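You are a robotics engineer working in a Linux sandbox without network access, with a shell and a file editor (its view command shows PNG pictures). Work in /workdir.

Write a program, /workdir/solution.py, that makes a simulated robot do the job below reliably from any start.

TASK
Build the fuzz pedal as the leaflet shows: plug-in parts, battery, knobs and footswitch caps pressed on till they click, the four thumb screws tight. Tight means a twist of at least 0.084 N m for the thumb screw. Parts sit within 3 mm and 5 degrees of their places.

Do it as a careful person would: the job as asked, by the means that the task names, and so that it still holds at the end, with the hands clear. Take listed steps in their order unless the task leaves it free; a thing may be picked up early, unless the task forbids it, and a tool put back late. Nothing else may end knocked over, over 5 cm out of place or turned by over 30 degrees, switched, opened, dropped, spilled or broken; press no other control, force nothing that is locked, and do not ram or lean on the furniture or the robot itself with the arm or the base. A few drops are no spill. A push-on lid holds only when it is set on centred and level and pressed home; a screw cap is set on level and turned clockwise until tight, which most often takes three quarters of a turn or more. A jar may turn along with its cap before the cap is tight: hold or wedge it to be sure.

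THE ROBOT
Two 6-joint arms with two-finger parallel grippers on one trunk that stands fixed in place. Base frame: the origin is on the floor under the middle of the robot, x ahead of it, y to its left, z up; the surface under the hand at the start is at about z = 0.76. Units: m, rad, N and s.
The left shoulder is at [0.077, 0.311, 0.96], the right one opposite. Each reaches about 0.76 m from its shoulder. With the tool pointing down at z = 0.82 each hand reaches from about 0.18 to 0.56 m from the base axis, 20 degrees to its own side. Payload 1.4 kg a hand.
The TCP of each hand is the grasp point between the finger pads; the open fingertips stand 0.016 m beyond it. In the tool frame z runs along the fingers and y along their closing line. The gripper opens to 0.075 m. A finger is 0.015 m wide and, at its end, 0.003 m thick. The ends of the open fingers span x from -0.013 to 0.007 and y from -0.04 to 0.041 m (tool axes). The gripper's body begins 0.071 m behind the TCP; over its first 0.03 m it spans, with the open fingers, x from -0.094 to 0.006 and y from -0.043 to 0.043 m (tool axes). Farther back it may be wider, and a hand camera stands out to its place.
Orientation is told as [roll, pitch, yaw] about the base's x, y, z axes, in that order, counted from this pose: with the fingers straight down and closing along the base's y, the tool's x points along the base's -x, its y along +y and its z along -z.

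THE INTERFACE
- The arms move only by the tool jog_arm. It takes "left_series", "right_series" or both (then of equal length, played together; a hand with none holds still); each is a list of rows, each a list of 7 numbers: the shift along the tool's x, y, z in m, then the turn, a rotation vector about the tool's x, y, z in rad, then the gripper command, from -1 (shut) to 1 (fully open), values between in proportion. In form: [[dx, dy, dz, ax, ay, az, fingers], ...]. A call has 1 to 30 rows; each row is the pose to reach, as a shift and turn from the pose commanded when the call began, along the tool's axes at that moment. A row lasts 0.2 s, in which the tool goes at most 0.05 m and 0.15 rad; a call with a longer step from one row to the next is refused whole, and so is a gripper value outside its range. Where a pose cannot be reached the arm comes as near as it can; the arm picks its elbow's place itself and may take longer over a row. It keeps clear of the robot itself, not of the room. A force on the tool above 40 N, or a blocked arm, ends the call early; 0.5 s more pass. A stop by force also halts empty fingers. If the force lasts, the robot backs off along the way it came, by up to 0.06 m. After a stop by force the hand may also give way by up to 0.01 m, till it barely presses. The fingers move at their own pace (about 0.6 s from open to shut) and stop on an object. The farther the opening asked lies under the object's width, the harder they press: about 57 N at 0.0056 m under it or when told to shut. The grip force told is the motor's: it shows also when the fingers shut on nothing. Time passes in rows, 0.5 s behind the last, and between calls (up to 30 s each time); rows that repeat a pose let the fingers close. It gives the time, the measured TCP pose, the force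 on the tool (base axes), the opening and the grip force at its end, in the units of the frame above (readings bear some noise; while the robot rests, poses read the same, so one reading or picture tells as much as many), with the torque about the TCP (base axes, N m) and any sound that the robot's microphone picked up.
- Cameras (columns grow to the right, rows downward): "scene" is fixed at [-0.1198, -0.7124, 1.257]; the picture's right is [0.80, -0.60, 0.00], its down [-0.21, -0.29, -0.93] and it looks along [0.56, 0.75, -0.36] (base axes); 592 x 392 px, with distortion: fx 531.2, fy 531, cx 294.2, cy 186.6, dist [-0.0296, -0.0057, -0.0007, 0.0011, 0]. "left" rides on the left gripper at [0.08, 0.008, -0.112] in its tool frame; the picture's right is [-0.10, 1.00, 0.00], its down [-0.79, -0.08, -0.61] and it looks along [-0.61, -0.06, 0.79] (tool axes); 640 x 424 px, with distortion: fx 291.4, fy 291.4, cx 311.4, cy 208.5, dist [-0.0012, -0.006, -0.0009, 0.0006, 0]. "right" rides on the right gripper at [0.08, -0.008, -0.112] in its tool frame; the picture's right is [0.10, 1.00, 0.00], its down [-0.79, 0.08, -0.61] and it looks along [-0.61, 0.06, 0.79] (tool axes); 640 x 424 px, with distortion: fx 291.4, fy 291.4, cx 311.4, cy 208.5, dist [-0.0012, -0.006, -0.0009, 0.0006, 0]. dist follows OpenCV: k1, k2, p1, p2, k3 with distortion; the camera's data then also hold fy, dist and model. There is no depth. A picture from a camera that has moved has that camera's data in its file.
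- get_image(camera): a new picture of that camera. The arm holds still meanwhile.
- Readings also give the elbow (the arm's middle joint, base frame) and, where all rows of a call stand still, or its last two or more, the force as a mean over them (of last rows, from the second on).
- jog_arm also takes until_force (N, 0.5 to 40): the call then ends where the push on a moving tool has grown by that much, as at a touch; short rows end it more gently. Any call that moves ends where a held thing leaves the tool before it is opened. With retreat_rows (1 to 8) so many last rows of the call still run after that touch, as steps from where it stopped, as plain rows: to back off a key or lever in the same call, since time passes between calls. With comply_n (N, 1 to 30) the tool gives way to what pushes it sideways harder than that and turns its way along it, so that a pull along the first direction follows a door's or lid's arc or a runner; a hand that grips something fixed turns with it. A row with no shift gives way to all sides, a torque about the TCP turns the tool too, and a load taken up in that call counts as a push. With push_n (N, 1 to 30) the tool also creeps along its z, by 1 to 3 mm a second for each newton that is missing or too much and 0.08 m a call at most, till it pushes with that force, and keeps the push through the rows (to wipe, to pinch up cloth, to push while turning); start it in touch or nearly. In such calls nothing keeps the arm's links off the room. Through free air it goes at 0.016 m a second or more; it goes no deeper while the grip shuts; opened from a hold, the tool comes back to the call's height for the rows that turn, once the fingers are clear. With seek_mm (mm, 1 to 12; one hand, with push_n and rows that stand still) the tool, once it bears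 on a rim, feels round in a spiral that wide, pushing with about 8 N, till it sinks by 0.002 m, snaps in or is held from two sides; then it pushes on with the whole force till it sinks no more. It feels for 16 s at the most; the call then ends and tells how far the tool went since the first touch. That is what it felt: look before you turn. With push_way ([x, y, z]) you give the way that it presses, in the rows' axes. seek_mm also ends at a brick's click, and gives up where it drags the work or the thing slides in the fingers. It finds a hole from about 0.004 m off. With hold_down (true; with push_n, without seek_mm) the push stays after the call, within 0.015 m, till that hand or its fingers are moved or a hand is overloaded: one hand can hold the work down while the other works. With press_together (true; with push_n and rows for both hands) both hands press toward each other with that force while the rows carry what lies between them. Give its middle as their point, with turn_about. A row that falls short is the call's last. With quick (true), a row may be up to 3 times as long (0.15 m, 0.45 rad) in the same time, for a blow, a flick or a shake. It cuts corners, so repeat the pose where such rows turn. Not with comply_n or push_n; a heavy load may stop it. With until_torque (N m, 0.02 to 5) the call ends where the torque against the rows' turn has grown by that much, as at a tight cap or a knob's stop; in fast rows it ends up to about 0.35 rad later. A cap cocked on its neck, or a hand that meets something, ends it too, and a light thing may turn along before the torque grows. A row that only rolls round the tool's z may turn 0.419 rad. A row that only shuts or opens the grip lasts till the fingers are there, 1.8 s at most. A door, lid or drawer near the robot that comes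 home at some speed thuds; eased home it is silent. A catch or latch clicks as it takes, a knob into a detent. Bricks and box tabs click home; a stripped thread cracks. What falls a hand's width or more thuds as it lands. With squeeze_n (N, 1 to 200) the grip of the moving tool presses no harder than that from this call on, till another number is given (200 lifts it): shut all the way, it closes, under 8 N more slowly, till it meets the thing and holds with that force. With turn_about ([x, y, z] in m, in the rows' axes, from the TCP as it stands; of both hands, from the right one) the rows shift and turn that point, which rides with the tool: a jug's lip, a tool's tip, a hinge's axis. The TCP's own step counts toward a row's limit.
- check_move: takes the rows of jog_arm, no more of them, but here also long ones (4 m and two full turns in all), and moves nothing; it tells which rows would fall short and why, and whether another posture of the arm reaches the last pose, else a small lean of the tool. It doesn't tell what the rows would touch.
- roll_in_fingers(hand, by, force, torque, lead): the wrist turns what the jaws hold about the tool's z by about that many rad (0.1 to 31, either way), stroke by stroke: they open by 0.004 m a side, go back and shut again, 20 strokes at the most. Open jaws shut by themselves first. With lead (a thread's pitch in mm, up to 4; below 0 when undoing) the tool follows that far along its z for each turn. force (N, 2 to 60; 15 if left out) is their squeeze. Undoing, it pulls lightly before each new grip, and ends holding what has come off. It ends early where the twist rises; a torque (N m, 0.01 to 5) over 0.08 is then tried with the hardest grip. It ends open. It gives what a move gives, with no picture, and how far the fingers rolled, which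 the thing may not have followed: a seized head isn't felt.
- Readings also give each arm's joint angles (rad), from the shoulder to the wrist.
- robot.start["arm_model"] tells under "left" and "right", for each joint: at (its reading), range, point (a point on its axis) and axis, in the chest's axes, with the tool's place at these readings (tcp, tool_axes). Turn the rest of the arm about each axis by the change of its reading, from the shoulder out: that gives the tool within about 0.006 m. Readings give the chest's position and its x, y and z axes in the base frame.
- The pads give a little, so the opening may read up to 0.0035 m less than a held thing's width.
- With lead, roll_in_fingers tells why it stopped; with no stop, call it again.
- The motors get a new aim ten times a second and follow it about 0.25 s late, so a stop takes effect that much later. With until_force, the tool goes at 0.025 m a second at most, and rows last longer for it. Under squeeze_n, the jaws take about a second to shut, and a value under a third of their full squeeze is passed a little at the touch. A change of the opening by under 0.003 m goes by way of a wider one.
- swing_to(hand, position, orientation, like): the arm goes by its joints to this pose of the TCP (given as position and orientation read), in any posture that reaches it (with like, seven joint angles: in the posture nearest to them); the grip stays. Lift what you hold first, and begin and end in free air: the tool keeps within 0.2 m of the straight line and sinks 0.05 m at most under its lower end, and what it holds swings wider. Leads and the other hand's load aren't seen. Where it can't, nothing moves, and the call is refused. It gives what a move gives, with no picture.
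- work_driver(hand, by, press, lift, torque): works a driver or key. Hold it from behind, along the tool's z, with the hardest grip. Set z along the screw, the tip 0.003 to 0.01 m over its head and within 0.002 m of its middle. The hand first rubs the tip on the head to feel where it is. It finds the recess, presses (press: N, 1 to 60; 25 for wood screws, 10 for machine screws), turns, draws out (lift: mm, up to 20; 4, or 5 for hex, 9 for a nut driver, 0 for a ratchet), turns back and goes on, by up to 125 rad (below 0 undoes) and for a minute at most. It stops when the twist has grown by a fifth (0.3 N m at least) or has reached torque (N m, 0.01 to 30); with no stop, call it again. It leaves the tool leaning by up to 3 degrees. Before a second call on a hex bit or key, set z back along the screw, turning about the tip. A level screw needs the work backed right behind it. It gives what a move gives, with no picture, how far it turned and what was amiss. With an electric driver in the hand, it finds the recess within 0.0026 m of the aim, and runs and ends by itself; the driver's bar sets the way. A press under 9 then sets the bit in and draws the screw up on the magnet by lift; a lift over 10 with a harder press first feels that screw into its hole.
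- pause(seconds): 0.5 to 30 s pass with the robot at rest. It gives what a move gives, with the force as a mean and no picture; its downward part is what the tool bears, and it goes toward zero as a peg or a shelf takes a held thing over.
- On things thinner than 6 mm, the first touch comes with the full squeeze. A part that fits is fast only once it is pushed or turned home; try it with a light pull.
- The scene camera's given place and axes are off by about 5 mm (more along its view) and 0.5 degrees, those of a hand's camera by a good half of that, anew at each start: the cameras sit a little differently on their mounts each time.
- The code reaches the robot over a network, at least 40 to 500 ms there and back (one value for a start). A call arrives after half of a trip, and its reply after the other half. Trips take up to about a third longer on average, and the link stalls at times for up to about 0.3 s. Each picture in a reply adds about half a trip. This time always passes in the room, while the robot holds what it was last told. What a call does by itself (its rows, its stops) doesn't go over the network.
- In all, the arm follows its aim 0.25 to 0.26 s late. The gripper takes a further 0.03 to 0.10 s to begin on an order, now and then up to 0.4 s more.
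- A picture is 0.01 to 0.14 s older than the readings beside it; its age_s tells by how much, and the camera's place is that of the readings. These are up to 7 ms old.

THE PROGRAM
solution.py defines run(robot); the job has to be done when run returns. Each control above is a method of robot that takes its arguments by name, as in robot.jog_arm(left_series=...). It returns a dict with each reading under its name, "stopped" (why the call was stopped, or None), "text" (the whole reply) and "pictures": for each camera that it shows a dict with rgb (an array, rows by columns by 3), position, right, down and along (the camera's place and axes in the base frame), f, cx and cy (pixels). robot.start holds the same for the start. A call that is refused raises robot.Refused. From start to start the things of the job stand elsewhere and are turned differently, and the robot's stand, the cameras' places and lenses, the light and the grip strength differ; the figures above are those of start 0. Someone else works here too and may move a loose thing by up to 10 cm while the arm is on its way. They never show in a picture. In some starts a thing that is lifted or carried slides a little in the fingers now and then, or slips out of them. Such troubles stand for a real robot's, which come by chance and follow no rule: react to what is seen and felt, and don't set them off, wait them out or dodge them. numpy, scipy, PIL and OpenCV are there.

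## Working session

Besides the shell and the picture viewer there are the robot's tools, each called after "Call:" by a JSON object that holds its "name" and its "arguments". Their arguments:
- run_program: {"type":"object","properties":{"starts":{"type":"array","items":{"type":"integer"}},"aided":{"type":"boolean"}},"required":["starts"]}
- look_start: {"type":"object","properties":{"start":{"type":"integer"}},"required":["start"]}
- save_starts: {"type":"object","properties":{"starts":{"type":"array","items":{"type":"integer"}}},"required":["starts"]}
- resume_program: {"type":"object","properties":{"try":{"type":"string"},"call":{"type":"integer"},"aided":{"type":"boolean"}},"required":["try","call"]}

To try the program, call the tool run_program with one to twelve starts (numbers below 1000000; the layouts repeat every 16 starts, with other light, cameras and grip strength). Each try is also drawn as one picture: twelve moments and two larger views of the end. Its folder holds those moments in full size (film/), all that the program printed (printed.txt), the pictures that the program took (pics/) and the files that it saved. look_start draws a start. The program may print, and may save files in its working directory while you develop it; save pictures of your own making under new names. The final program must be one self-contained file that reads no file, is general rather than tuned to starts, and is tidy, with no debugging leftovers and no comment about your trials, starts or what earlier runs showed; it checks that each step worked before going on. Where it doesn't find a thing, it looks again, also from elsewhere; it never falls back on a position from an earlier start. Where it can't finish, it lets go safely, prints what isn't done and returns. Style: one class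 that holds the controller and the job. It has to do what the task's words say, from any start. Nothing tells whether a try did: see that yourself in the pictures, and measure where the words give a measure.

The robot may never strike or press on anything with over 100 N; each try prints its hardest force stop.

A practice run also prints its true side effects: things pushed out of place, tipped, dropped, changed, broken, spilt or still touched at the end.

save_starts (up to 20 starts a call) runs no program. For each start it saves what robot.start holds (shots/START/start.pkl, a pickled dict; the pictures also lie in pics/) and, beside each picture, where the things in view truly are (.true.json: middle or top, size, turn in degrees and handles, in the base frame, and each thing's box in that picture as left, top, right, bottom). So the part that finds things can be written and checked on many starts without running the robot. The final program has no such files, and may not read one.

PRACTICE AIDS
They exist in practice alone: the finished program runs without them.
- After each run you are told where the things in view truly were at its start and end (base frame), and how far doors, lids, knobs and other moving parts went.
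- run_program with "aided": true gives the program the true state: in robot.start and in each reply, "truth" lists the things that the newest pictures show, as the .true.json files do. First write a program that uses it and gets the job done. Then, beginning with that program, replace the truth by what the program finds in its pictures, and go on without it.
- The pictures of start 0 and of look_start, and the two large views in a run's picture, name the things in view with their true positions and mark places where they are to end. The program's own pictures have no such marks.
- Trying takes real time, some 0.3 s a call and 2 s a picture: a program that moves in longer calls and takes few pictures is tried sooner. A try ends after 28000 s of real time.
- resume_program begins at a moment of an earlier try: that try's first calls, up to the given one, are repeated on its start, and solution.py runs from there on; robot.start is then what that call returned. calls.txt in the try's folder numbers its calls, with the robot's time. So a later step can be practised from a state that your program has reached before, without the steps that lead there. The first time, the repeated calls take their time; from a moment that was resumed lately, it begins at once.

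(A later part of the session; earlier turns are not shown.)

```bash
cd /workdir; cat src/c_const.py src/c_kit.py src/d_belief.py
```

```text
TABLE_HEIGHT = 0.76
WIDEST, GENTLE_SQUEEZE, FULL_SQUEEZE = 0.075, 7, 200
HEADROOM = 0.097
SIGHT_LINE = np.array([-0.55, 0, 0.835])
JOINT_OFFSET = np.array([0.03, 0.02, 0.02, 0.045, 0.04, 0.045])
JOINT_SLACK = np.array([0.9, 0.8, 0.9, 1.0, 0.9, 0.6]) * 1e-3
JOINT_PLAY = np.array([2.85, 0.8, 0.6, 0.1, 0.6, 0.85]) * 1e-3
JOINT_SAG = np.array([0, 1.3, 2.7, 3.5, 3.5, 0]) * 1e-3
JOINT_SAG_DOUBT = np.array([0.01, 0.6, 1.8, 5, 4, 0.01]) * 1e-3
JOINT_FRICTION = np.array([3.8, 15, 9.5, 7, 5, 6.5]) * 1e-3
JOINT_STIFFNESS = np.array([80.0, 80, 80, 10, 10, 10])
LEAST_JOINT_STEP = np.array([1, 1.2, 2.5, 2.5, 1.5, 2]) * 1e-3
VIEWS_KEPT, ATTEMPTS = 8, 5
FINGER_END = 15.6
MAP_CORNER, MAP_SIZE = np.array([0.1, -0.55]), (700, 1100)
# The room that the gripper is given, sideways and below in mm: least at the fingertips, most at its body.
MARGINS = ((1, 0.4), (2.5, 1.8), (4.5, 4.5), (7, 8))
# The large things, each with its height over the table as the kit is laid out.
DECKS = {"board": 0.038, "panel": 0.0412, "enclosure": 0.002, "pedal": 0.04, "parts tray": 0.026, "panel tray": 0.026}
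LANDMARKS = ("board", "panel", "enclosure", "pedal")

# A colour as log(red / green) and log(blue / green), the least share of that, and its width.
HUES = {"green": (-1.05, -0.55, 0.5, 0.3), "purple": (0.8, 0.95, 0.5, 0.3), "blue": (-0.35, 0.6, 0.42, 0.25),
        "orange": (0.63, -0.95, 0.72, 0.16), "gold": (0.29, -0.9, 0.62, 0.13), "red": (1.45, -0.15, 0.55, 0.35)}
# For a colour that shadows or the mat may share: the sureness from which it counts, its cap and its weight.
COLOUR_WORTH = {"black": (0.25, 0.5, 1), "pins": (0.3, 0.9, 2), "silver": (0.1, 1, 0.4)}
BONUS = 3.0
LEAST_SUPPORT, LEAST_TINTED, LEAST_MERIT, SURE_MERIT = 0.37, 0.25, 10.0, 17.0
# How many degrees the tool may lean as it fits a part, where that is not 42.
MOST_LEAN = {"knob": 25, "screw": 51}
BITE = 2.6 * MM
PRESSES = (7, 10, 13, 16, 20, 24, 28)
# A screw takes about five turns to run down. The twist that is asked of it includes the wrist's own friction.
STROKE, FIRM_STEP, FREE_STROKES, MOST_STROKES, SCREW_TWIST = 2.6, 0.09, 12, 22, 0.15
# How well a thing's pose in the fingers is known, along the tool's axes: as they have shut on it, and if it may have slid.
PINCH_DOUBT = np.diag(np.square([0.5 * MM, 0.3 * MM, 0.5 * MM, DEG, 2.5 * DEG, DEG]))
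SLIDE_DOUBT = np.diag(np.square([3 * MM, 0.4 * MM, 2.5 * MM, DEG, 5 * DEG, DEG]))
ON_END = np.array([[0.0, 0, -1], [-1, 0, 0], [0, 1, 0]])
FINGERTIPS = np.array([1, 0, FINGER_END]) * MM
COLUMN = np.array([(0.095 * np.cos(angle), 0.095 * np.sin(angle), 0.1) for angle in np.arange(0, 360, 15) * DEG])
# The space beside a tray's outer edge, where other things stand.
NEIGHBOURS = np.array(list(itertools.product((-0.12, 0.15), (0.112, 0.25), (-0.026, 0.04))))
BENCHES = {"left": (0.36, 0.02), "right": (0.355, -0.085)}
# Where a part is set down between two grips: on the table, well out or close in, or on the near half of its tray.
RESTS = ((0.39, 0.2), (0.3, 0.27), (0.5, 0.2))
# Where, about the place that it aims at, a part is tried until it goes in.
PECKS = [(0, 0)] * 2 + [radius * MM * about_z(index * 2.4)[:2, 0] for index, radius in enumerate(np.linspace(0.7, 2.2, 10))]
# Looks at a tray: the point aimed at, from its middle, the bearing and the distance.
TRAY_VIEWS = ((-0.03, 0, 0, 0.22), (-0.05, 0.045, -30, 0.17), (0.04, 0.045, -25, 0.17), (0.05, 0, 0, 0.18),
              (0.04, -0.045, 35, 0.17), (-0.05, -0.045, 40, 0.17), (-0.06, 0, 0, 0.17))
TRAY_HALF = (0.115, 0.105)
# Where else a part is looked for, with y toward the hand's own side.
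TABLE_AREAS = np.array([*itertools.product((0.3, 0.42), (-0.1, 0.02, 0.14, 0.26, 0.38)), *itertools.product((0.52, 0.6), (0, 0.36))])
# What lies on each hand's side: a plate on a tray, and the small parts.
KIT = {"left": ("board", "parts tray", "battery", "relay", "capacitor", "capacitor", "chip", "transistor", "transistor"),
       "right": ("panel", "panel tray", "cap", "cap", "knob", "knob", "knob", "screw", "screw", "screw", "screw")}


# ---------------------------------------------------------------- the kit and the gripper, in mm
# In a thing's own frame x points away from the builder and z up, as it stands in the finished pedal.

@functools.lru_cache(maxsize=64)
def gripper_shape(opening):
    parts = block(-42, 0, 52, opening / 2 + 32, -71, -57) + block(-44, 0, 52, 45, -125, -71)
    for side in (-1, 1):
        def at(x, out, z):
            return x, side * (opening / 2 + out), z

        levels = [[at(x, out, z) for x in (far, 7.1) for out in (0, thick)]
                  for far, thick, z in ((-5, 2.8, FINGER_END), (-25.5, 7.5, -12.6), (-60, 26, -57))]
        parts += solid(levels[0] + levels[1]) + solid(levels[1] + levels[2])
        parts += path(at(-26.6, 0, -14), at(-5, 0, 14.4), at(7.1, 0, 14.3), at(7.1, 2.73, 14.3),
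                      at(7.1, 7.45, -12.55), at(7.1, 17.24, -36), spacing=2.0)
    return make_shape(parts)


def lattice(corners, spacing):
    """Points all over the faces of a solid with eight corners."""
    corners = corners.reshape(2, 2, 2, 3)
    counts = [int(np.linalg.norm(np.diff(corners, axis=axis), axis=-1).max() / spacing) + 2 for axis in range(3)]
    shares = np.array(list(itertools.product(*(np.linspace(0, 1, count) for count in counts))))
    shares = shares[(shares % 1 == 0).any(1)]
    return np.einsum("ni,nj,nk,ijkl->nl", *(np.c_[1 - share, share] for share in shares.T), corners)


@functools.cache
def gripper_points(opening):
    return np.vstack([lattice(corners, spacing * MM) for corners, spacing in zip(gripper_shape(opening).corners, (12, 12, 4, 7, 4, 7))])


def camera_shape():
    return make_shape(block(0, 0, 24, 24, -27, 3))


def tray_parts():
    return block(0, 0, 105, 95.2, -26, 0) + rect(0, 0, 100.2, 90.3, 0) + rect(0, 0, 105, 95.2, -1.1)


def parts_tray_shape():
    parts = tray_parts() + box(-73.5, 0, 6.8, 11.5, 0, 5.4) + box(-24.5, -48, 6.8, 11.5, 0, 5.4)
    for side in (-1, 1):
        for y in (side * 34, side * 68):
            parts += cylinder(-73.5, y, 5.7, 0, 5.4) + circle(-73.5, y, 3.3, 5.4)
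        parts += block(56, side * 30, 36, 4, 0, 10)
    return make_shape(parts)


def panel_tray_shape():
    return make_shape(tray_parts() + [part for y in (-72, -24, 24, 72) for part in cylinder(-86.3, y, 4.8, 0, 9.6)])


def enclosure_shape():
    parts = block(0, 0, 59, 72.5, 0, 5) + rect(0, 0, 59, 72.5, 35) + rect(0, 0, 59, 72.5, 2)
    for a in (-1, 1):
        parts += block(a * 57.5, 0, 1.5, 72.5, 0, 35) + block(0, a * 71, 59, 1.5, 0, 35)
        parts += line((a * 56, -59.5, 35), (a * 56, 59.5, 35)) + line((-46, a * 69.5, 35), (46, a * 69.5, 35))
        for b in (-1, 1):
            parts += block(a * 52.5, b * 66, 6.5, 6.5, 0, 35) + circle(a * 51, b * 64.5, 2.2, 35)
            parts += path((a * 56, b * 59.5, 35), (a * 46, b * 59.5, 35), (a * 46, b * 69.5, 35))
            parts += line((a * 59, b * 72.5, 2), (a * 59, b * 72.5, 35), 5)
        parts += cylinder(-7.3, a * 46.3, 3.2, 5, 8.7, "gold") + cylinder(46.4, a * 46.3, 3.2, 5, 8.7, "gold")
        parts += cylinder(-7.3, a * 46.3, 1.6, 8.7, 18, foot=False)
        parts += block(-36.5 + a * 15.1, 0, 1.1, 28.1, 5, 10, "black") + block(-36.5, a * 27, 16.2, 1.1, 5, 10, "black")
    return make_shape(parts + rect(-36.5, 0, 16.2, 28.1, 10) + rect(-36.5, 0, 16.2, 28.1, 5))


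def board_shape():
    parts = box(0, 0, 33, 52.2, -1.6, 0, "green", foot=False) + circle(-26.3, 46, 2.2, 0) + circle(-26.3, -46, 2.2, 0)
    for x in (0.7, -22.3):
        parts += box(x, 0, 5.9, 10.4, 0, 5.4, "black")
        parts += cylinder(x, 31, 5.5, 0, 5.5, "black") + cylinder(x, -31, 5.5, 0, 5.5, "black")
    for y in (-36, 0, 36):
        parts += box(22.6, y, 5.7, 5.7, 0, 11, "silver") + cylinder(22.6, y, 2.9, 11, 39.7, "silver", foot=False)
    return make_shape(parts)


def panel_parts():
    parts = box(0, 0, 59.3, 72.7, -2.7, 0, "purple") + box(0, 0, 2, 29.7, 0, 19.4)
    for side in (-1, 1):
        parts += circle(51.2, side * 64.6, 2.7, 0) + circle(-51.2, side * 64.6, 2.7, 0) + circle(41.3, side * 36, 4.8, 0)
        parts += cylinder(-30, side * 42.1, 4.5, 2.5, 16.6, foot=False) + peg(-30, side * 42.1, 7, 0, 2.5)
        parts += block(-30, side * 42.1, 6, 6, -13, -2)
    return parts + circle(41.3, 0, 4.8, 0)


def pedal_shape():
    shafts = [part for y in (-36, 0, 36) for part in cylinder(41, y, 2.7, 0, 13.4, foot=False)]
    return make_shape(panel_parts() + shafts + block(0, 0, 59, 72.5, -40, -2.7))


def make_shapes():
    def can(radius, height, colour):
        return make_shape(cylinder(0, 0, radius, 5.3, height, colour) + cylinder(0, 0, 2.4, 0, 5.3, "pins"))

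    def brick(height, colour, pins=()):
        return make_shape(box(0, 0, 5.35, 9.85, 5.7, height, colour) + box(0, 0, 3.7, 8.2, 0, 5.7)
                          + [part for x in pins for part in block(x, 0, 0.1, 6.9, 1, 5.3, "pins")])

    battery = (block(0, 7.45, 12.7, 16.85, 0, 17, "black") + block(0, -14.9, 12.7, 5.5, 0, 17, "gold")
               + box(0, 1.95, 12.7, 22.35, 0, 17)[1:] + block(0, -22.4, 10, 2.1, 5, 12)
               + path((12.7, -9.4, 0), (12.7, -9.4, 17), (-12.7, -9.4, 17), (-12.7, -9.4, 0), (12.7, -9.4, 0)))
    return {"table": make_shape(block(0, 0, 900, 900, -40, 0)), "camera": camera_shape(),
            "parts tray": parts_tray_shape(), "panel tray": panel_tray_shape(),
            "enclosure": enclosure_shape(), "board": board_shape(), "panel": make_shape(panel_parts()), "pedal": pedal_shape(),
            "capacitor": can(5.3, 18.1, "blue"), "transistor": can(4.85, 14.2, "silver"),
            "chip": brick(11.2, "black", (-3.7, 3.7)), "relay": brick(17.2, "orange"), "battery": make_shape(battery),
            "screw": make_shape(cylinder(0, 0, 6.3, 9.6, 18.1, "gold") + cylinder(0, 0, 2, 0, 9.6)),
            "knob": make_shape(cylinder(0, 0, 10.6, 0, 17.3, "cream", top_radius=9.0)),
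            "cap": make_shape(cylinder(0, 0, 11.2, 0, 11, "red", top_radius=9.6))}


@functools.cache
def resting_turns(name):
    """The ways in which a thing may stand or lie, the upright ones first."""
    def around(tilt, count, period=360):
        return [about_z(yaw) @ turn(np.array(tilt) * DEG) for yaw in np.arange(count) * period / count * DEG]

    if name == "battery":
        return around((0, 0, 0), 36)
    if name in ("chip", "relay"):
        return (around((0, 0, 0), 12, 180) + around((0, 70 if name == "chip" else 90, 0), 20)
                + around((90, 0, 0), 20) + around((180, 0, 0), 10, 180))
    return around((0, 0, 0), 1) + around((0, 90, 0), 20) + around((180, 0, 0), 1)


# Where a thing is pinched: the middle and half size of a box, and the axes along which the fingers may close on it.
# A round thing is pinched across from any side, or by its ends.
HANDLES = {
    "enclosure": [((-57.5, 0, 27), (1.5, 4, 8), "x"), ((-25, 71, 27), (4, 1.5, 8), "y"), ((-25, -71, 27), (4, 1.5, 8), "y")],
    "board": [((22.6, 0, 5.5), (5.7, 5.7, 5.5), "xy")], "battery": [((0, 0, 8.5), (12.7, 24.3, 8.5), "xy")],
    "panel": [((0, 0, 10), (3, 30, 10), "xy")], "pedal": [((0, 0, 10), (3, 30, 10), "xy")],
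    "chip": [((0, 0, 8.45), (5.35, 9.85, 2.75), "xy")], "relay": [((0, 0, 11.45), (5.35, 9.85, 5.75), "xy")],
    "capacitor": [((0, 0, 11.85), (0, 5.3, 6.25), "round"), ((0, 0, 9.05), (2, 9.05, 2), "ends")],
    "transistor": [((0, 0, 9.75), (0, 4.85, 4.2), "round"), ((0, 0, 7.1), (2, 7.1, 2), "ends")],
    "screw": [((0, 0, 13.85), (0, 6.3, 4.25), "round"), ((0, 0, 9.05), (1.6, 9.05, 1.6), "ends")],
    "knob": [((0, 0, 8.6), (0, 10.2, 8.6), "round"), ((0, 0, 8.65), (6, 8.65, 6), "ends")],
    "cap": [((0, 0, 5.5), (0, 10.8, 5.5), "round"), ((0, 0, 5.5), (6.5, 5.5, 6.5), "ends")]}
HANDLE_YAWS = {"x": (90, 270), "y": (0, 180), "xy": (0, 90, 180, 270), "round": (0,), "ends": (0, 180)}


@functools.cache
def grips_for(name):
    """The tool's poses in the thing's frame that pinch a handle, each with its width, firmness and middle of contact.

    They hold just as well after each of the spins about a round thing's axis.
    """
    poses, widths, firmness, contacts = [], [], [], []
    for middle, half, axes in HANDLES[name]:
        most = 60 if name in DECKS else 0 if axes == "ends" else 180
        for yaw in HANDLE_YAWS[axes]:
            across, width = half[1::-1] if yaw % 180 else half[:2]
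            face = np.array(list(itertools.product(np.linspace(-across, across, 13 if across else 1), [0],
                                                   np.linspace(-half[2], half[2], 25))))
            leans, us, zs = np.reshape(np.meshgrid(np.arange(-most, most + 1, 7.5 if across else 2.5), np.arange(-4, 5, 2 if across else 1),
                                                   np.arange(-half[2] - 3, half[2] + 4, max(half[2] / 4.5, 1))), (3, -1))
            rotations = leaning(0 * leans, leans * DEG)
            origins = np.c_[us, 0 * us, zs] - rotations @ (2, 0, FINGER_END - 4)
            x, _, z = np.moveaxis((face - origins[:, None]) @ rotations, -1, 0)
            touching = (z < FINGER_END - 0.8) & (z > -10) & (x < 6.4) & (x > np.maximum(-12, 0.7 * (z - FINGER_END) - 4.3))
            weights = touching / (touching.sum(1, keepdims=True) + 1e-9)
            centres = weights @ face
            spreads = np.sqrt((weights * np.square(face - centres[:, None]).sum(2)).sum(1))
            good = spreads > 1.0
            place = frame(np.array(middle) * MM, (ON_END if axes == "ends" else np.eye(3)) @ about_z(yaw * DEG))
            poses.append(place @ frame(origins[good] * MM, rotations[good]))
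            widths.append(np.full(good.sum(), 2 * width * MM))
            askew = np.abs(centres[:, 0]) / 8 if across else np.square(((weights * x).sum(1) - 0.5) / 5)
            firmness.append((np.minimum(spreads / 3, 1.2) - askew - (axes == "ends"))[good])
            contacts.append(apply(place, centres[good] * MM))
    return Record(poses=np.vstack(poses), widths=np.hstack(widths), firmness=np.hstack(firmness), contacts=np.vstack(contacts),
                  spins=frame(rotation=about_z(np.arange(0, 360, 15 if HANDLES[name][0][2] == "round" else 360) * DEG)))


class Setback(Exception):
    """A step did not work out."""


class PedalBuilder:
    """Keeps one estimate of the arms' errors and of every thing's pose, and does the job with it."""

    def __init__(self, robot):
        self.robot = robot
        self.shapes = make_shapes()
        self.estimate, self.covariance = np.zeros(0), np.zeros((0, 0))
        self.things, self.views, self.hands = [], [], []
        self.left, self.right = self.add_hand("left"), self.add_hand("right")
        self.table = self.add("table")
        self.put(self.table, None, frame((0.45, 0, TABLE_HEIGHT)), doubt(0.01, 3, 0.08, 0.01))
        self.clicked = False
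        self.pedal = self.add("enclosure")
        for hand in self.hands:
            hand.plate, hand.tray, *hand.parts = [self.add(name) for name in KIT[hand.side]]
        self.note(robot.start)

    # ------------------------------------------------------------ the estimate
    # A thing's pose is kept relative to its parent: the table, another thing or a hand.

    def new_slot(self, size):
        self.estimate = np.r_[self.estimate, np.zeros(size)]
        self.covariance = np.pad(self.covariance, (0, size))
        return slice(len(self.estimate) - size, len(self.estimate))

    def add(self, name):
        thing = Record(name=name, shape=self.shapes[name], slot=self.new_slot(6), parent=None, pose=None, tilt=0.0, fitted=False)
        self.things.append(thing)
        return thing

    def add_hand(self, side):
        """A hand's share of the estimate: its joints' offsets, their slack and their sag under load."""
        start = self.robot.start
        arm, tool = make_arm(start, side), self.read_pose(start, side)
        hand = Record(name="hand", side=side, arm=arm, slot=self.new_slot(18), parent=None, command=tool,
                      joints=joints_for(arm, tool), trail=joints_for(arm, tool), opening=WIDEST,
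                      lead=np.outer([-1, 1], JOINT_FRICTION + JOINT_PLAY),
                      mount=inverse(tool) @ make_view(start["pictures"][side]).read, held=None, adrift=False, upset=False)
        self.estimate[hand.slot][12:] = JOINT_SAG
        self.covariance[hand.slot, hand.slot] = np.diag(np.square([*JOINT_OFFSET, *JOINT_SLACK, *JOINT_SAG_DOUBT]))
        self.hands.append(hand)
        self.refresh()
        hand.camera = self.add("camera")
        self.put(hand.camera, hand, hand.pose @ hand.mount, doubt(3, 3, 0.22, 0.22))
        return hand

    @staticmethod
    def read_pose(reply, side):
        return frame(reply[side + "_position"], Rotation.from_euler("xyz", reply[side + "_orientation"]).as_matrix() @ TOOL_DOWN)

    def note(self, reply):
        self.clicked |= "snap" in str(reply.get("heard"))
        for hand in self.hands:
            hand.width, hand.force = reply[hand.side + "_width"], np.array(reply[hand.side + "_ft_force"])
            hand.twist = reply[hand.side + "_ft_torque"][2]
            hand.motors = [float(angle) for angle in reply[hand.side + "_joint angles"]]
            hand.shape = gripper_shape(round(hand.width / MM * 5) / 5)
            self.note_pose(hand, self.read_pose(reply, hand.side))

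    def note_pose(self, hand, read):
        """Takes a new reading of the tool; what was known of the slack fades as the joints move."""
        hand.read = read
        joints = np.clip(hand.trail, *joints_for(hand.arm, read) + np.outer([-1, 1], JOINT_PLAY))
        moved = np.abs(joints - hand.joints)
        kept = np.exp(-moved / 0.15)
        offsets, slack = hand.slot.start + np.arange(12).reshape(2, 6)
        self.estimate[slack] *= kept
        self.covariance[slack] *= kept[:, None]
        self.covariance[:, slack] *= kept
        self.covariance[slack, slack] += (1 - kept ** 2) * JOINT_SLACK ** 2
        self.covariance[offsets, offsets] += moved * 0.0004 ** 2
        hand.joints = hand.trail = joints
        self.refresh()

    def joint_errors(self, hand, true):
        """How the hand's share of the estimate adds up to its joints' errors in this posture."""
        return np.hstack([np.eye(6), np.eye(6), np.diag(gravity_loads(hand.arm, true))])

    def refresh(self):
        for hand in self.hands:
            share = self.estimate[hand.slot]
            hand.errors = self.joint_errors(hand, hand.joints + share[:6])
            hand.true = hand.joints + hand.errors @ share
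            hand.pose = tool_pose(hand.arm, hand.true)

        def refresh_children(parent):
            for thing in self.things + self.views:
                if thing.parent is parent and thing.pose is not None:
                    thing.local = nudged(frame(thing.pivot), self.estimate[thing.slot]) @ shifted(thing.anchor, -thing.pivot)
                    thing.pose = thing.local if parent is None else parent.pose @ thing.local
                    refresh_children(thing)

        for root in (None, *self.hands):
            refresh_children(root)

    def dependence(self, thing, point):
        """How a frame that rides on the thing at this point depends on the estimate."""
        rows = np.zeros((6, len(self.estimate)))
        while thing is not None:
            if thing.name == "hand":
                rows[:, thing.slot] = arm_jacobian(thing.arm, thing.true, point) @ thing.errors
            else:
                base = np.eye(4) if thing.parent is None else thing.parent.pose
                rows[:, thing.slot] = carried(point - apply(base, thing.pivot), base[:3, :3])
            thing = thing.parent
        return rows

    def relation(self, thing, other):
        return self.dependence(thing, thing.pose[:3, 3]) - self.dependence(other, thing.pose[:3, 3])

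    def put(self, thing, parent, pose, covariance, pivot=(0, 0, 0)):
        """Sets a thing's pose afresh, known that well about the pivot and along its parent's axes."""
        self.estimate[thing.slot] = self.covariance[thing.slot] = self.covariance[:, thing.slot] = 0
        self.covariance[thing.slot, thing.slot] = covariance
        thing.parent, thing.pose = parent, pose
        thing.anchor = pose if parent is None else inverse(parent.pose) @ pose
        thing.pivot = apply(thing.anchor, pivot)
        self.refresh()

    def attach(self, thing, parent, like=None):
        """Lets a thing ride on a new parent from where it is, or from where `like` is."""
        like = like or thing
        rows = carried(axes=np.eye(3) if parent is None else parent.pose[:3, :3]).T @ self.relation(like, parent)
        cross = rows @ self.covariance
        own = cross @ rows.T
        self.put(thing, parent, like.pose, own)
        cross[:, thing.slot] = own
        self.covariance[thing.slot], self.covariance[:, thing.slot] = cross, cross.T

    def loosen(self, thing, covariance):
        lever = carried(thing.pivot - thing.local[:3, 3])
        self.covariance[thing.slot, thing.slot] += lever @ covariance @ lever.T

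    def absorb(self, thing, other, relative, information, pull=np.zeros(6)):
        """Takes in that the thing has this pose relative to the other, known that well along the other's axes."""
        before = self.estimate.copy()
        for attempt in range(4):
            rows = carried(axes=other.pose[:3, :3]).T @ self.relation(thing, other)
            miss = step_between(inverse(other.pose) @ thing.pose, relative)
            cross = self.covariance @ rows.T
            gain = cross @ np.linalg.inv(np.eye(6) + information @ rows @ cross)
            after = before + gain @ (information @ (miss + rows @ (self.estimate - before)) + pull)
            change, self.estimate = np.abs(after - self.estimate).max(), after
            self.refresh()
            if change < 0.01:
                break
        self.covariance -= gain @ information @ cross.T
        self.covariance = (self.covariance + self.covariance.T) / 2
        for hand in self.hands:
            offsets = hand.slot.start + np.arange(6)
            self.covariance[offsets, offsets] += np.square(0.05 * (self.estimate - before)[offsets]).sum()
        for each in self.things + self.views:
            if each.pose is not None:
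                each.anchor, self.estimate[each.slot] = each.local, 0

    # ------------------------------------------------------------ seeing

    def known(self, *names):
        return [thing for thing in self.things if thing.pose is not None and thing.name in names]

    def others(self, *left_out):
        return [thing for thing in self.things if thing.pose is not None and thing.name not in ("table", "camera")
                and not any(thing is each for each in left_out)]

    def blockers(self, view, thing, point):
        """What may hide the thing, if it is near this point; the gripper stands as it did in the view."""
        found = [] if thing.name == "hand" else [(view.gripper, view.pose @ view.tool, 0.7 * MM)]
        sight = view.pose[:3, 3] - point
        for other in self.others(thing):
            away = apply(other.pose, other.shape.middle) - point
            near = np.linalg.norm(away - sight * np.clip(away @ sight / (sight @ sight), 0, 1))
            if near < other.shape.reach + thing.shape.reach and (view is self.views[-1] or other.parent.name != "hand"):
                found.append((other.shape, other.pose, 0.0))
        return found

    def look(self, hand, *things):
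        """Takes a picture and fits the fingers, the large things and the named ones to it."""
        view = make_view(self.robot.get_image(camera=hand.side)["pictures"][hand.side])
        view.slot = self.views.pop(0).slot if len(self.views) >= VIEWS_KEPT else self.new_slot(6)
        view.hand, view.gripper, view.tints, view.fits = hand, hand.shape, {}, {}
        self.attach(view, None, like=hand.camera)
        self.views.append(view)
        if hand.held is None and hand.width > 10 * MM:
            self.measure(view, hand)
        view.tool = inverse(view.pose) @ hand.pose
        for thing in self.known(*LANDMARKS):
            if thing.parent.name != "hand" and not any(thing is each for each in things):
                if np.linalg.norm(thing.pose[:3, 3] - view.pose[:3, 3]) < 0.36 and self.spread(thing, view) < 8 * MM:
                    self.measure(view, thing)
        return all([self.measure(view, thing) for thing in things])

    def spread(self, thing, other):
        """How poorly the thing's place is known relative to the other."""
        rows = self.relation(thing, other)[:3]
        return np.sqrt(np.trace(rows @ self.covariance @ rows.T) / 2)

    def measure(self, view, thing):
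        """Fits the thing to the view's edges and, if they bear it out, takes the result in."""
        rows = self.relation(thing, view)
        covariance = rows @ self.covariance @ rows.T + doubt(0.15, 0.15, 0.08, 0.08)
        sights = [(view, self.blockers(view, thing, thing.pose[:3, 3]))]
        fit = match(sights, thing.shape, thing.pose, 1.5 * covariance)
        if fit.count < (40 if thing.name in LANDMARKS else 14):
            return False
        if fit.support < LEAST_SUPPORT + 0.13:
            wider = match(sights, thing.shape, thing.pose, 4 * covariance + doubt(2, 1.5, 0.5, 1))
            fit = wider if wider.merit > fit.merit + 0.07 * fit.count else fit
        step = step_between(thing.pose, fit.pose)
        fit.surprise = np.sqrt(step @ np.linalg.solve(covariance, step))
        view.fits[id(thing)] = fit
        fit.taken = fit.support >= LEAST_SUPPORT + 0.1 * (fit.surprise > 4.5)
        if not fit.taken:
            return False
        if fit.surprise > 4.5 and thing.name != "hand":
            step = carried(axes=thing.parent.pose[:3, :3]).T @ step
            self.loosen(thing, np.outer(step, step) / 8)
        self.take_in(view, thing, fit)
        return True

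    def take_in(self, view, thing, fit):
        """Takes in a fit, but trusts it no further than edges can be placed in a picture."""
        sight = apply(fit.pose, thing.shape.middle) - view.pose[:3, 3]
        pixel = np.linalg.norm(sight) / view.focal[0]
        floor = np.diag(np.repeat([0.15 * pixel, 0.4 * pixel / thing.shape.reach], 3) ** 2)
        floor[:3, :3] += np.outer(sight, sight) * ((0.2 * pixel / thing.shape.reach) ** 2 + 0.005 ** 2)
        damping = np.linalg.inv(np.eye(6) + fit.information @ floor)
        axes = carried(axes=view.pose[:3, :3])
        self.absorb(thing, view, inverse(view.pose) @ fit.pose, axes.T @ damping @ fit.information @ axes,
                    axes.T @ damping @ fit.pull)
```

```bash
cd /workdir; cat src/e_find.py src/f_move.py
```

```text
    # ------------------------------------------------------------ finding

    def ground(self, points, thing=None):
        """The height of the table, tray, floor or plate that lies under each point."""
        heights = np.full(len(points), self.table.pose[2, 3])
        for deck in self.known(*DECKS):
            if deck is not thing and deck.parent.name != "hand":
                top = deck.shape.corners[0].max(0)
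                local = apply(inverse(deck.pose), np.c_[points[:, :2], heights * 0 + deck.pose[2, 3]])
                over = (np.abs(local[:, :2]) < top[:2] + MM).all(1)
                heights[over] = np.maximum(heights[over], deck.pose[2, 3] + top[2] - local[over, 2])
        return heights

    def free_tints(self, view, thing):
        """The thing's colours in the view, but for what the gripper and known things account for."""
        hidden = silhouette(view, view.gripper, view.pose @ view.tool, 4)
        tints, any_tint = {}, 0
        for colour in dict.fromkeys(filter(None, thing.shape.colours[:1 if thing.name in DECKS else None])):
            free = ~hidden
            for other in self.others(thing):
                if colour == "silver" and "tray" not in other.name:
                    free &= ~silhouette(view, other.shape, other.pose, 3)
                elif colour in other.shape.colours:
                    free &= ~silhouette(view, other.shape, other.pose, 2, colour)
            tints[colour] = tint(view, colour) * free
            any_tint += tint(view, "sheen" if colour == "silver" else colour) * free * (colour != "pins")
        return Record(view=view, hidden=hidden, tints=tints, any_tint=any_tint)

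    def spots(self, thing, pictures, middle, half, count):
        """The places in an area where the views agree most on the thing's colour, each with that agreement."""
        xs, ys = (np.arange(-each, each, 2 * MM) + centre for centre, each in zip(middle, half))
        grid = np.stack(np.meshgrid(xs, ys, [0.0], indexing="ij"), -1)[:, :, 0]
        ground = self.ground(grid.reshape(-1, 3), thing).reshape(grid.shape[:2])
        size, votes = thing.shape.reach / (2 * MM), []
        for rise in (5 * MM, thing.shape.high[2] - 3 * MM):
            grid[..., 2] = ground + rise
            total, voters = np.zeros((2, *grid.shape[:2]), np.float32)
            for picture in pictures:
                pixels = project(picture.view, grid)
                free = sample((~picture.hidden).astype(np.float32), pixels)
                total += free * np.log(sample(cv2.blur(picture.any_tint, (3, 3)), pixels) + 0.1)
                voters += free
            votes.append(cv2.GaussianBlur(np.exp((total - 0.7) / (voters + 0.3)), (0, 0), size / 3))
        grid[..., 2] = ground + 7 * MM
        votes = np.maximum(*votes)
        peaks = (votes == cv2.dilate(votes, np.ones((int(size) // 2 * 2 + 1,) * 2))) & (votes > 0.13)
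        return sorted(zip(grid[peaks], votes[peaks]), key=lambda pair: -pair[1])[:count]

    def rough_poses(self, thing, pictures, sights, spot, slack):
        """The likeliest of the ways in which the thing may rest near the spot, upright and otherwise."""
        shape = thing.shape
        steps = np.array([(x, y, z, 0, 0, 0) for x, y in itertools.product(np.arange(-slack, slack + MM / 2, MM), repeat=2)
                          for z in (-0.7 * MM, 0.7 * MM, 4 * MM)])
        coloured = [(colour, corners * 0.7 + corners.mean(0) * 0.3)
                    for colour, corners in zip(shape.colours[:2], shape.corners) if colour]
        rated = []
        for rotation in resting_turns(thing.name):
            pose = frame(spot - rotation @ np.vstack([corners for _, corners in coloured]).mean(0), rotation)
            pose[2, 3] += self.ground(spot[None], thing)[0] - apply(pose, shape.skin)[:, 2].min()
            scores = -np.abs(steps[:, 2]) / MM * 0.5
            for picture, (view, blockers) in zip(pictures, sights):
                marks = seen_marks(view, shape, pose, blockers)
                if len(marks.index) > 5:
                    scores = scores + (edge_agreement(marks, spot, steps, 1.5 * (thing.name == "battery")) - 0.15) @ lone_share(marks)
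                    for colour, corners in coloured:
                        pixels = project(view, apply(pose, corners) + steps[:, None, :3])
                        scores = scores + (sample(picture.tints[colour], pixels).mean(1) - 0.3) * len(marks.index) / 5
            rated.append((-scores.max(), nudged(pose, steps[scores.argmax()])))
        poses = [pose for _, pose in sorted(rated, key=lambda pair: pair[0])]
        return [pose for pose in poses if pose[2, 2] > 0.99][:2] + [pose for pose in poses[:5] if pose[2, 2] < 0.99][:3]

    @staticmethod
    def colour_merit(thing, pose, pictures):
        """How well the pose covers the thing's colours and nothing else, and the share that has them."""
        merit, area, tinted = 0.0, 1e-6, 0.0
        for picture in pictures:
            scale = picture.view.focal[0] / np.linalg.norm(pose[:3, 3] - picture.view.pose[:3, 3]) * thing.shape.reach
            labels = painted(picture.view, thing.shape, pose)
            ring = (cv2.dilate(labels, np.ones((13, 13))) > 0) & (cv2.dilate(labels, np.ones((3, 3))) == 0)
            for number, colour in enumerate(thing.shape.colours, 1):
                if colour is None or not ring.any():
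                    continue
                covered = picture.tints[colour][(labels == number) & ~picture.hidden]
                least, most, weight = COLOUR_WORTH.get(colour, (0.3, 0.9, 1))
                least = max(least, tint(picture.view, colour)[ring].mean())
                worth = (np.minimum(covered, most) - least).sum() * weight
                merit += worth / scale ** 2 * len(thing.shape.points) / 4
                area, tinted = area + len(covered), tinted + covered.sum()
        return merit, tinted / area

    @staticmethod
    def backdrop(sights, spot):
        """The marks of known things about the spot, and how well they show there: nothing can stand before those."""
        steps = np.array([(x, y, 0, 0, 0, 0) for x, y in itertools.product(np.arange(-3, 4) * 0.5 * MM, repeat=2)])
        found = []
        for view, blockers in sights:
            for shape, pose, _ in blockers[1:]:
                marks = seen_marks(view, shape, pose, blockers[:1])
                marks = seen_marks(view, shape, pose, [], index=marks.index[np.linalg.norm(marks.points - spot, axis=1) < 0.03])
                if len(marks.index):
                    merits = (edge_agreement(marks, spot, steps, 0) - 0.35) * lone_share(marks)
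                    found.append((view.pose[:3, 3], marks.points, np.maximum(merits[merits.sum(1).argmax()], 0)))
        return found

    def candidates(self, thing, views, middle, half, guesses=()):
        """Poses in the area, or near the guesses, at which the views show the thing; the best come first."""
        pictures = [self.free_tints(view, thing) for view in views]
        spots = self.spots(thing, pictures, middle, half, 9 if thing.name in ("transistor", "chip") else 4)
        found = []
        for spot, vote, guess in [(*each, None) for each in spots] + [(apply(pose, thing.shape.middle), 0, pose) for pose in guesses]:
            near = [picture for picture in pictures if inside(picture.view, project(picture.view, spot), 12)]
            near = sorted(near, key=lambda picture: np.linalg.norm(spot - picture.view.pose[:3, 3])
                          + picture.hidden[tuple(project(picture.view, spot).astype(int)[::-1])])[:6]
            if not near:
                continue
            sights = [(picture.view, self.blockers(picture.view, thing, spot)) for picture in near]
            backdrop = self.backdrop(sights, spot)
            slack = (9 if thing.name in ("chip", "battery") else 6) * MM
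            for pose in self.rough_poses(thing, near, sights, spot, slack) if guess is None else [guess]:
                resting = apply(pose, thing.shape.skin)[:, 2].min() < self.ground(spot[None], thing)[0] + MM
                for covariance in [doubt(0.8, 1.2, 7, 7)] + [doubt(0.6, 0.5, 0.7, 6)] * int(resting):
                    fit = match(sights, thing.shape, pose, covariance + doubt(1.5 * (guess is not None), 0, 0, 0))
                    merit, fit.tinted = self.colour_merit(thing, fit.pose, near)
                    back = inverse(fit.pose)
                    merit -= sum(merits @ hidden_by(thing.shape, apply(back, points), apply(back, eye), -MM)
                                 for eye, points, merits in backdrop)
                    fit.merit = (fit.merit + merit + self.likeliness(thing, fit.pose)) / np.sqrt(len(near))
                    fit.doubt, fit.spot, fit.vote = covariance, spot, vote
                    if fit.count > 14:
                        found.append(fit)
        return sorted(found, key=lambda fit: -fit.merit)

    def proposals(self, thing, views, middle, half):
        """A fit for each place in the area that is worth a close look, the best first; a transistor shows mainly by its sheen."""
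        def promise(fit):
            return fit.merit + 30 * (fit.vote - 0.33) * (thing.name == "transistor")

        chosen = []
        for fit in sorted(self.candidates(thing, views, middle, half), key=promise, reverse=True):
            if promise(fit) > LEAST_MERIT / 2 and apart(fit.spot, [each.spot for each in chosen]):
                chosen.append(fit)
        return chosen

    def likeliness(self, thing, pose):
        """A bonus for a pose at rest with the tilt that is expected, and a fine for one within other things."""
        points = apply(pose, thing.shape.skin)
        height = (points[:, 2] - self.ground(points, thing)).min()
        askew = min(np.linalg.norm(np.abs(pose[2, :3]) - np.abs(rotation[2])) for rotation in resting_turns(thing.name))
        gaps = [gap_between(other.shape, other.pose, thing.shape, pose, 2 * MM) for other in self.others(thing)
                if other.name not in DECKS]
        propped = min(gaps, default=1) < 2 * MM or any(
            clearance(tray.shape, apply(inverse(tray.pose), points[points[:, 2] > tray.pose[2, 3] + 3 * MM]), 2 * MM) < 2 * MM
            for tray in self.known("parts tray"))
        loose = max(ramp(abs(height), MM, 3 * MM), ramp(askew, 3 * DEG, 9 * DEG))
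        return BONUS * ((abs(tilt_of(pose) - thing.tilt) < 25 * DEG) - loose * (1 if propped else 3)
                        - 20 * ramp(-min([height, *gaps]), 1.5 * MM, 3.5 * MM))

    def find_outline(self, thing, views, middle, half, yaws):
        """Finds one of the large things, which all lie about level, by its outline."""
        level = frame((*middle, self.table.pose[2, 3] + DECKS[thing.name]))
        rows = self.dependence(views[-1], level[:3, 3]) - self.dependence(self.table, level[:3, 3])
        spreads = np.sqrt(np.diag(rows @ self.covariance @ rows.T))
        plate = thing.shape.colours[0] is not None
        askew = 0.05 if not plate else 0.2 if thing.pose is None else 4
        rough = len(views) == 1 and (plate or spreads[2] > 4 * MM)
        xs, ys = (np.arange(-each, each + MM, (5 if len(views) == 1 else 3) * MM) for each in half)
        zs = (-0.025, 0, 0.025) if rough else (0,) if len(views) == 1 else np.linspace(-2, 2, 7) * spreads[2]
        steps = np.array([(x, y, z, 0, 0, 0) for x in xs for y in ys for z in zs])
        picture = self.free_tints(views[-1], thing) if plate else None
        rated = []
        for yaw in yaws:
            pose, scores = level @ frame(rotation=about_z(yaw)), np.zeros(len(steps))
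            for view in views:
                marks = seen_marks(view, thing.shape, pose, [], bold=True, margin=-200)
                if len(marks.index):
                    scores += edge_agreement(marks, pose[:3, 3], steps, 6 if rough else 3).sum(1)
                    for share, worth in ((0.85, 1), (1.2, -1)) * plate:
                        pixels = project(view, apply(pose, thing.shape.points[marks.index[::3]] * share) + steps[:, None, :3])
                        scores += sample(picture.any_tint, pixels).sum(1) * worth * 2
            rated += [(scores[index], nudged(pose, steps[index])) for index in np.argsort(-scores)[:2]]
        covariance = doubt(4, spreads[2] / MM * 0.7 + 0.7 + 6 * plate, spreads[3:5].max() / DEG + 0.2 + askew + plate, 3.5)
        fits = [match([(view, self.blockers(view, thing, pose[:3, 3])) for view in views], thing.shape, pose, covariance)
                for _, pose in sorted(rated, key=lambda pair: -pair[0])[:10 if plate else 5]]
        fit = max(fits, key=lambda each: each.merit)
        if fit.count < 60 or fit.support < LEAST_SUPPORT + (-0.06 if plate else 0.03):
            return False
        self.put(thing, self.table, frame((*fit.pose[:2, 3], level[2, 3]), about_z(yaw_of(fit.pose))),
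                 doubt(100, 15 if plate else 0.3, askew, 20))
        if thing.name not in LANDMARKS:
            fit.information, fit.pull = fit.information / 20, fit.pull / 20
        self.take_in(views[-1], thing, fit)
        return True

    def read_pointer(self, knob, views):
        """Turns the knob's estimate till its x axis runs along the dark line on its top; tells whether that shows."""
        radii, asides = np.linspace(3.2, 7.8, 11) * MM, np.arange(-10, 11) * 0.2 * MM
        lines = np.array(list(itertools.product(radii, np.arange(-17, 18) * 0.2 * MM, knob.shape.high[2:])))

        def darkness(view, yaws):
            light = np.log(sample(view.rgb, project(view, apply(knob.pose, lines @ about_z(-yaws)))).mean(2) + 8)
            light = light.reshape(len(yaws), len(radii), -1)
            return np.minimum(light[..., :-14], light[..., 14:]) - light[..., 7:-7]

        yaws = np.arange(360) * DEG
        scores = sum((darkness(view, yaws).mean(1) * np.exp(-0.5 * np.square(asides / (1.5 * MM)))).max(1) for view in views)
        if scores.max() < 0.08 * len(views):
            return False
        yaw = yaws[[scores.argmax()]]
        for attempt in range(4):
            dark = np.maximum([darkness(view, yaw)[0] for view in views], 0)
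            weights = np.square(dark) * (np.abs(asides - asides[dark.sum(1).argmax(1), None, None]) < 0.9 * MM) + 1e-9
            shares = weights.sum(2)
            along = radii - (shares @ radii / shares.sum(1))[:, None]
            yaw = yaw + (weights @ asides * along).sum() / (shares * along ** 2).sum()
        knob.anchor = knob.anchor @ frame(rotation=about_z(yaw[0]))
        self.refresh()
        return True

    # ------------------------------------------------------------ moving
    # Goals are true poses of the tool. Each motor is sent past its goal by a lead, which its friction eats up.

    def reading_at(self, hand, pose):
        true = joints_for(hand.arm, pose)
        return true - self.joint_errors(hand, true) @ self.estimate[hand.slot]

    def jog(self, hand, commands, opening=None, **options):
        """Sends the motors through these poses, as they read them, and gives the last reply."""
        hand.opening = hand.opening if opening is None else opening
        grip = float(np.clip(2 * hand.opening / WIDEST - 1, -1, 1))
        poses = []
        for start, end in zip([hand.command, *commands], commands):
            step = step_between(start, end)
            count = int(max(np.linalg.norm(step[:3]) / 0.048, np.linalg.norm(step[3:]) / 0.145)) + 1
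            poses += list(nudged(start, np.outer(np.arange(1, count + 1) / count, step)))
        while poses:
            chunk, poses = poses[:30], poses[30:]
            rows = [[*step_between(np.eye(4), inverse(hand.command) @ pose).tolist(), grip] for pose in chunk]
            reply = self.robot.jog_arm(**{hand.side + "_series": rows}, **options)
            self.note(reply)
            hand.command = chunk[-1]
            if reply["stopped"] or "push_n" in options or "out of reach" in reply["text"]:
                hand.adrift = True
                break
        return reply

    def follow(self, hand, readings, opening=None, least=LEAST_JOINT_STEP, learning=0.3, **options):
        """Leads the joints through these readings; after a move in free air it learns the lead that they needed."""
        if hand.adrift:
            self.regain(hand)
        commands, here, ways, run = [], hand.joints, np.zeros(6, int), np.zeros(6)
        for reading in readings:
            step = np.where(np.abs(reading - here) > least, reading - here, 0)
            run = np.where(run * step < 0, 0, run) + step
            here, ways = here + step, np.sign(run).astype(int)
            lead = np.choose(ways + 1, [hand.lead[0], hand.lead.mean(0), hand.lead[1]])
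            commands.append(tool_pose(hand.arm, here + lead))
        hand.trail = np.where(ways, here - run, hand.joints)
        reply = self.jog(hand, commands + commands[-1:] * 2, opening, **options)
        if not hand.adrift:
            for joint in np.nonzero(np.abs(run) > LEAST_JOINT_STEP / 2)[0]:
                surplus = np.clip(hand.joints[joint] - here[joint], -JOINT_FRICTION[joint], JOINT_FRICTION[joint])
                hand.lead[(ways[joint] + 1) // 2, joint] -= learning * surplus
        return reply

    def glide(self, hand, goal, opening=None, pace=0.012, **options):
        """Takes the tool straight to the goal, by that much a row."""
        step = step_between(hand.pose, goal)
        count = int(max(np.linalg.norm(step[:3]) / pace, np.linalg.norm(step[3:]) / (5 * pace))) + 1
        poses = nudged(hand.pose, np.outer(np.arange(1, count + 1) / count, step))
        return self.follow(hand, [self.reading_at(hand, pose) for pose in poses], opening, **options)

    def settle(self, hand, goal, tolerance, point=None):
        """Brings a point that rides on the tool to where the goal has it, moving as few joints as will do."""
        choices = np.array(list(itertools.product((0.0, 1.0), repeat=6)))
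        for attempt in range(7):
            spot = apply(hand.pose, (0, 0, 0) if point is None else point)
            miss = carried(spot - hand.pose[:3, 3]) @ step_between(hand.pose, goal) / tolerance
            rates = arm_jacobian(hand.arm, hand.true, spot) / tolerance[:, None] * choices[:, None]
            steps = np.linalg.pinv(rates, 1e-3) @ miss
            costs = (np.square(miss - (rates @ steps[..., None])[..., 0]).sum(1)
                     + np.square(rates * LEAST_JOINT_STEP).sum(axis=(1, 2)))
            if np.abs(miss).max() < 1:
                return True
            step = steps[1:][costs[1:].argmin()]
            self.follow(hand, [hand.joints + step], least=1e-5, learning=0.7)
        return False

    def bodies(self, hand, pose):
        """The shapes that move with the hand, each with its pose when the tool has this one."""
        riders = [thing for thing in self.things if thing.pose is not None and thing.parent is hand]
        return [(hand.shape, pose)] + [(thing.shape, pose @ thing.local) for thing in riders]

    def lowest(self, hand, pose):
        return min(apply(place, np.vstack(shape.corners))[:, 2].min() for shape, place in self.bodies(hand, pose))

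    def raised(self, hand, pose):
        """The pose lifted over everything on the table, and drawn in as far as the arm's reach asks."""
        pose = shifted(pose, UP * max(self.table.pose[2, 3] + HEADROOM - self.lowest(hand, pose), 0))
        while joints_for(hand.arm, pose)[2] < 0.35:
            pose = shifted(pose, unit((hand.arm.base - pose[:3, 3]) * [1, 1, 0]) * 3 * MM)
        return pose

    def travel(self, hand, goal, opening=None):
        """Takes the tool to the goal by way of free air, once the other hand is out of the way."""
        other = self.right if hand is self.left else self.left
        self.park(other)
        self.fly(hand, goal, opening)

    def fly(self, hand, goal, opening=None):
        """Lifts the tool, sets the fingers up there, crosses over and comes down on the goal."""
        def rise(low, high, shares):
            step = step_between(low, high)
            return [nudged(low, step * share) for share in shares if step[2] > 4 * MM]

        start, end = (joints_for(hand.arm, self.raised(hand, pose)) for pose in (hand.pose, goal))
        span = np.linalg.norm(step_between(hand.pose, goal)[:3]) / 0.035
        shares = np.linspace(0, 1, int(max(span, np.abs(end - start).max() / 0.12)) + 2)
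        across = [self.raised(hand, tool_pose(hand.arm, start + (end - start) * share)) for share in shares]
        up = rise(hand.pose, across[0], (0.1, 0.3, 0.6, 0.9, 1))
        down = rise(goal, across[-1], (0.9, 0.6, 0.35, 0.15, 0.05)) + [goal]
        legs = [(up + across + down, None)] if opening in (None, hand.opening) else [(up, None), (across + down, opening)]
        for poses, width in legs:
            if poses and self.follow(hand, [self.reading_at(hand, pose) for pose in poses], width)["stopped"]:
                raise Setback(f"the {hand.side} arm was stopped on its way")

    def regain(self, hand):
        """After a call that moved the tool by itself: tells the motors afresh where it is to be."""
        read = hand.read
        angles = Rotation.from_matrix(read[:3, :3] @ TOOL_DOWN).as_euler("xyz")
        self.note(self.robot.swing_to(hand=hand.side, position=read[:3, 3].tolist(), orientation=angles.tolist(), like=hand.motors))
        hand.command, hand.adrift = read, False

    def relax(self, hand, opening=None):
        """Takes the load off the joints where they are."""
        return self.follow(hand, [hand.joints], opening)

    def push(self, hand, point, forces):
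        """Leans on the point, where the tool is in touch, with each of these forces in turn."""
        if hand.adrift:
            self.regain(hand)
        give = arm_jacobian(hand.arm, hand.true, point)[:3].T / JOINT_STIFFNESS[:, None]
        return self.jog(hand, [tool_pose(hand.arm, hand.joints + hand.lead.mean(0) + give @ force) for force in forces])

    def park(self, hand):
        rest = frame(hand.arm.base + (0.24, np.sign(hand.arm.base[1]) * 0.1, 0), TOOL_DOWN)
        if np.linalg.norm(rest[:3, 3] - hand.pose[:3, 3]) > 0.1:
            self.fly(hand, rest)

    def viewpoint(self, hand, point, bearing=0.0, distance=0.16, lean=0.0):
        """A pose in free air from which the camera sees the point between the fingers, turned by the bearing."""
        azimuth = np.arctan2(*(point - hand.arm.base)[1::-1])
        for lean in np.arange(lean, 46 * DEG, 2 * DEG):
            rotation = leaning(azimuth, lean) @ about_z(-bearing)
            sight = rotation @ SIGHT_LINE
            pose = frame(point - sight * distance - rotation @ hand.mount[:3, 3], rotation)
            pose = shifted(pose, sight * max(self.table.pose[2, 3] + HEADROOM - self.lowest(hand, pose), 0) / sight[2])
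            if joint_room(hand.arm, joints_for(hand.arm, pose)) > 0.06:
                return pose
        return self.raised(hand, pose)
```

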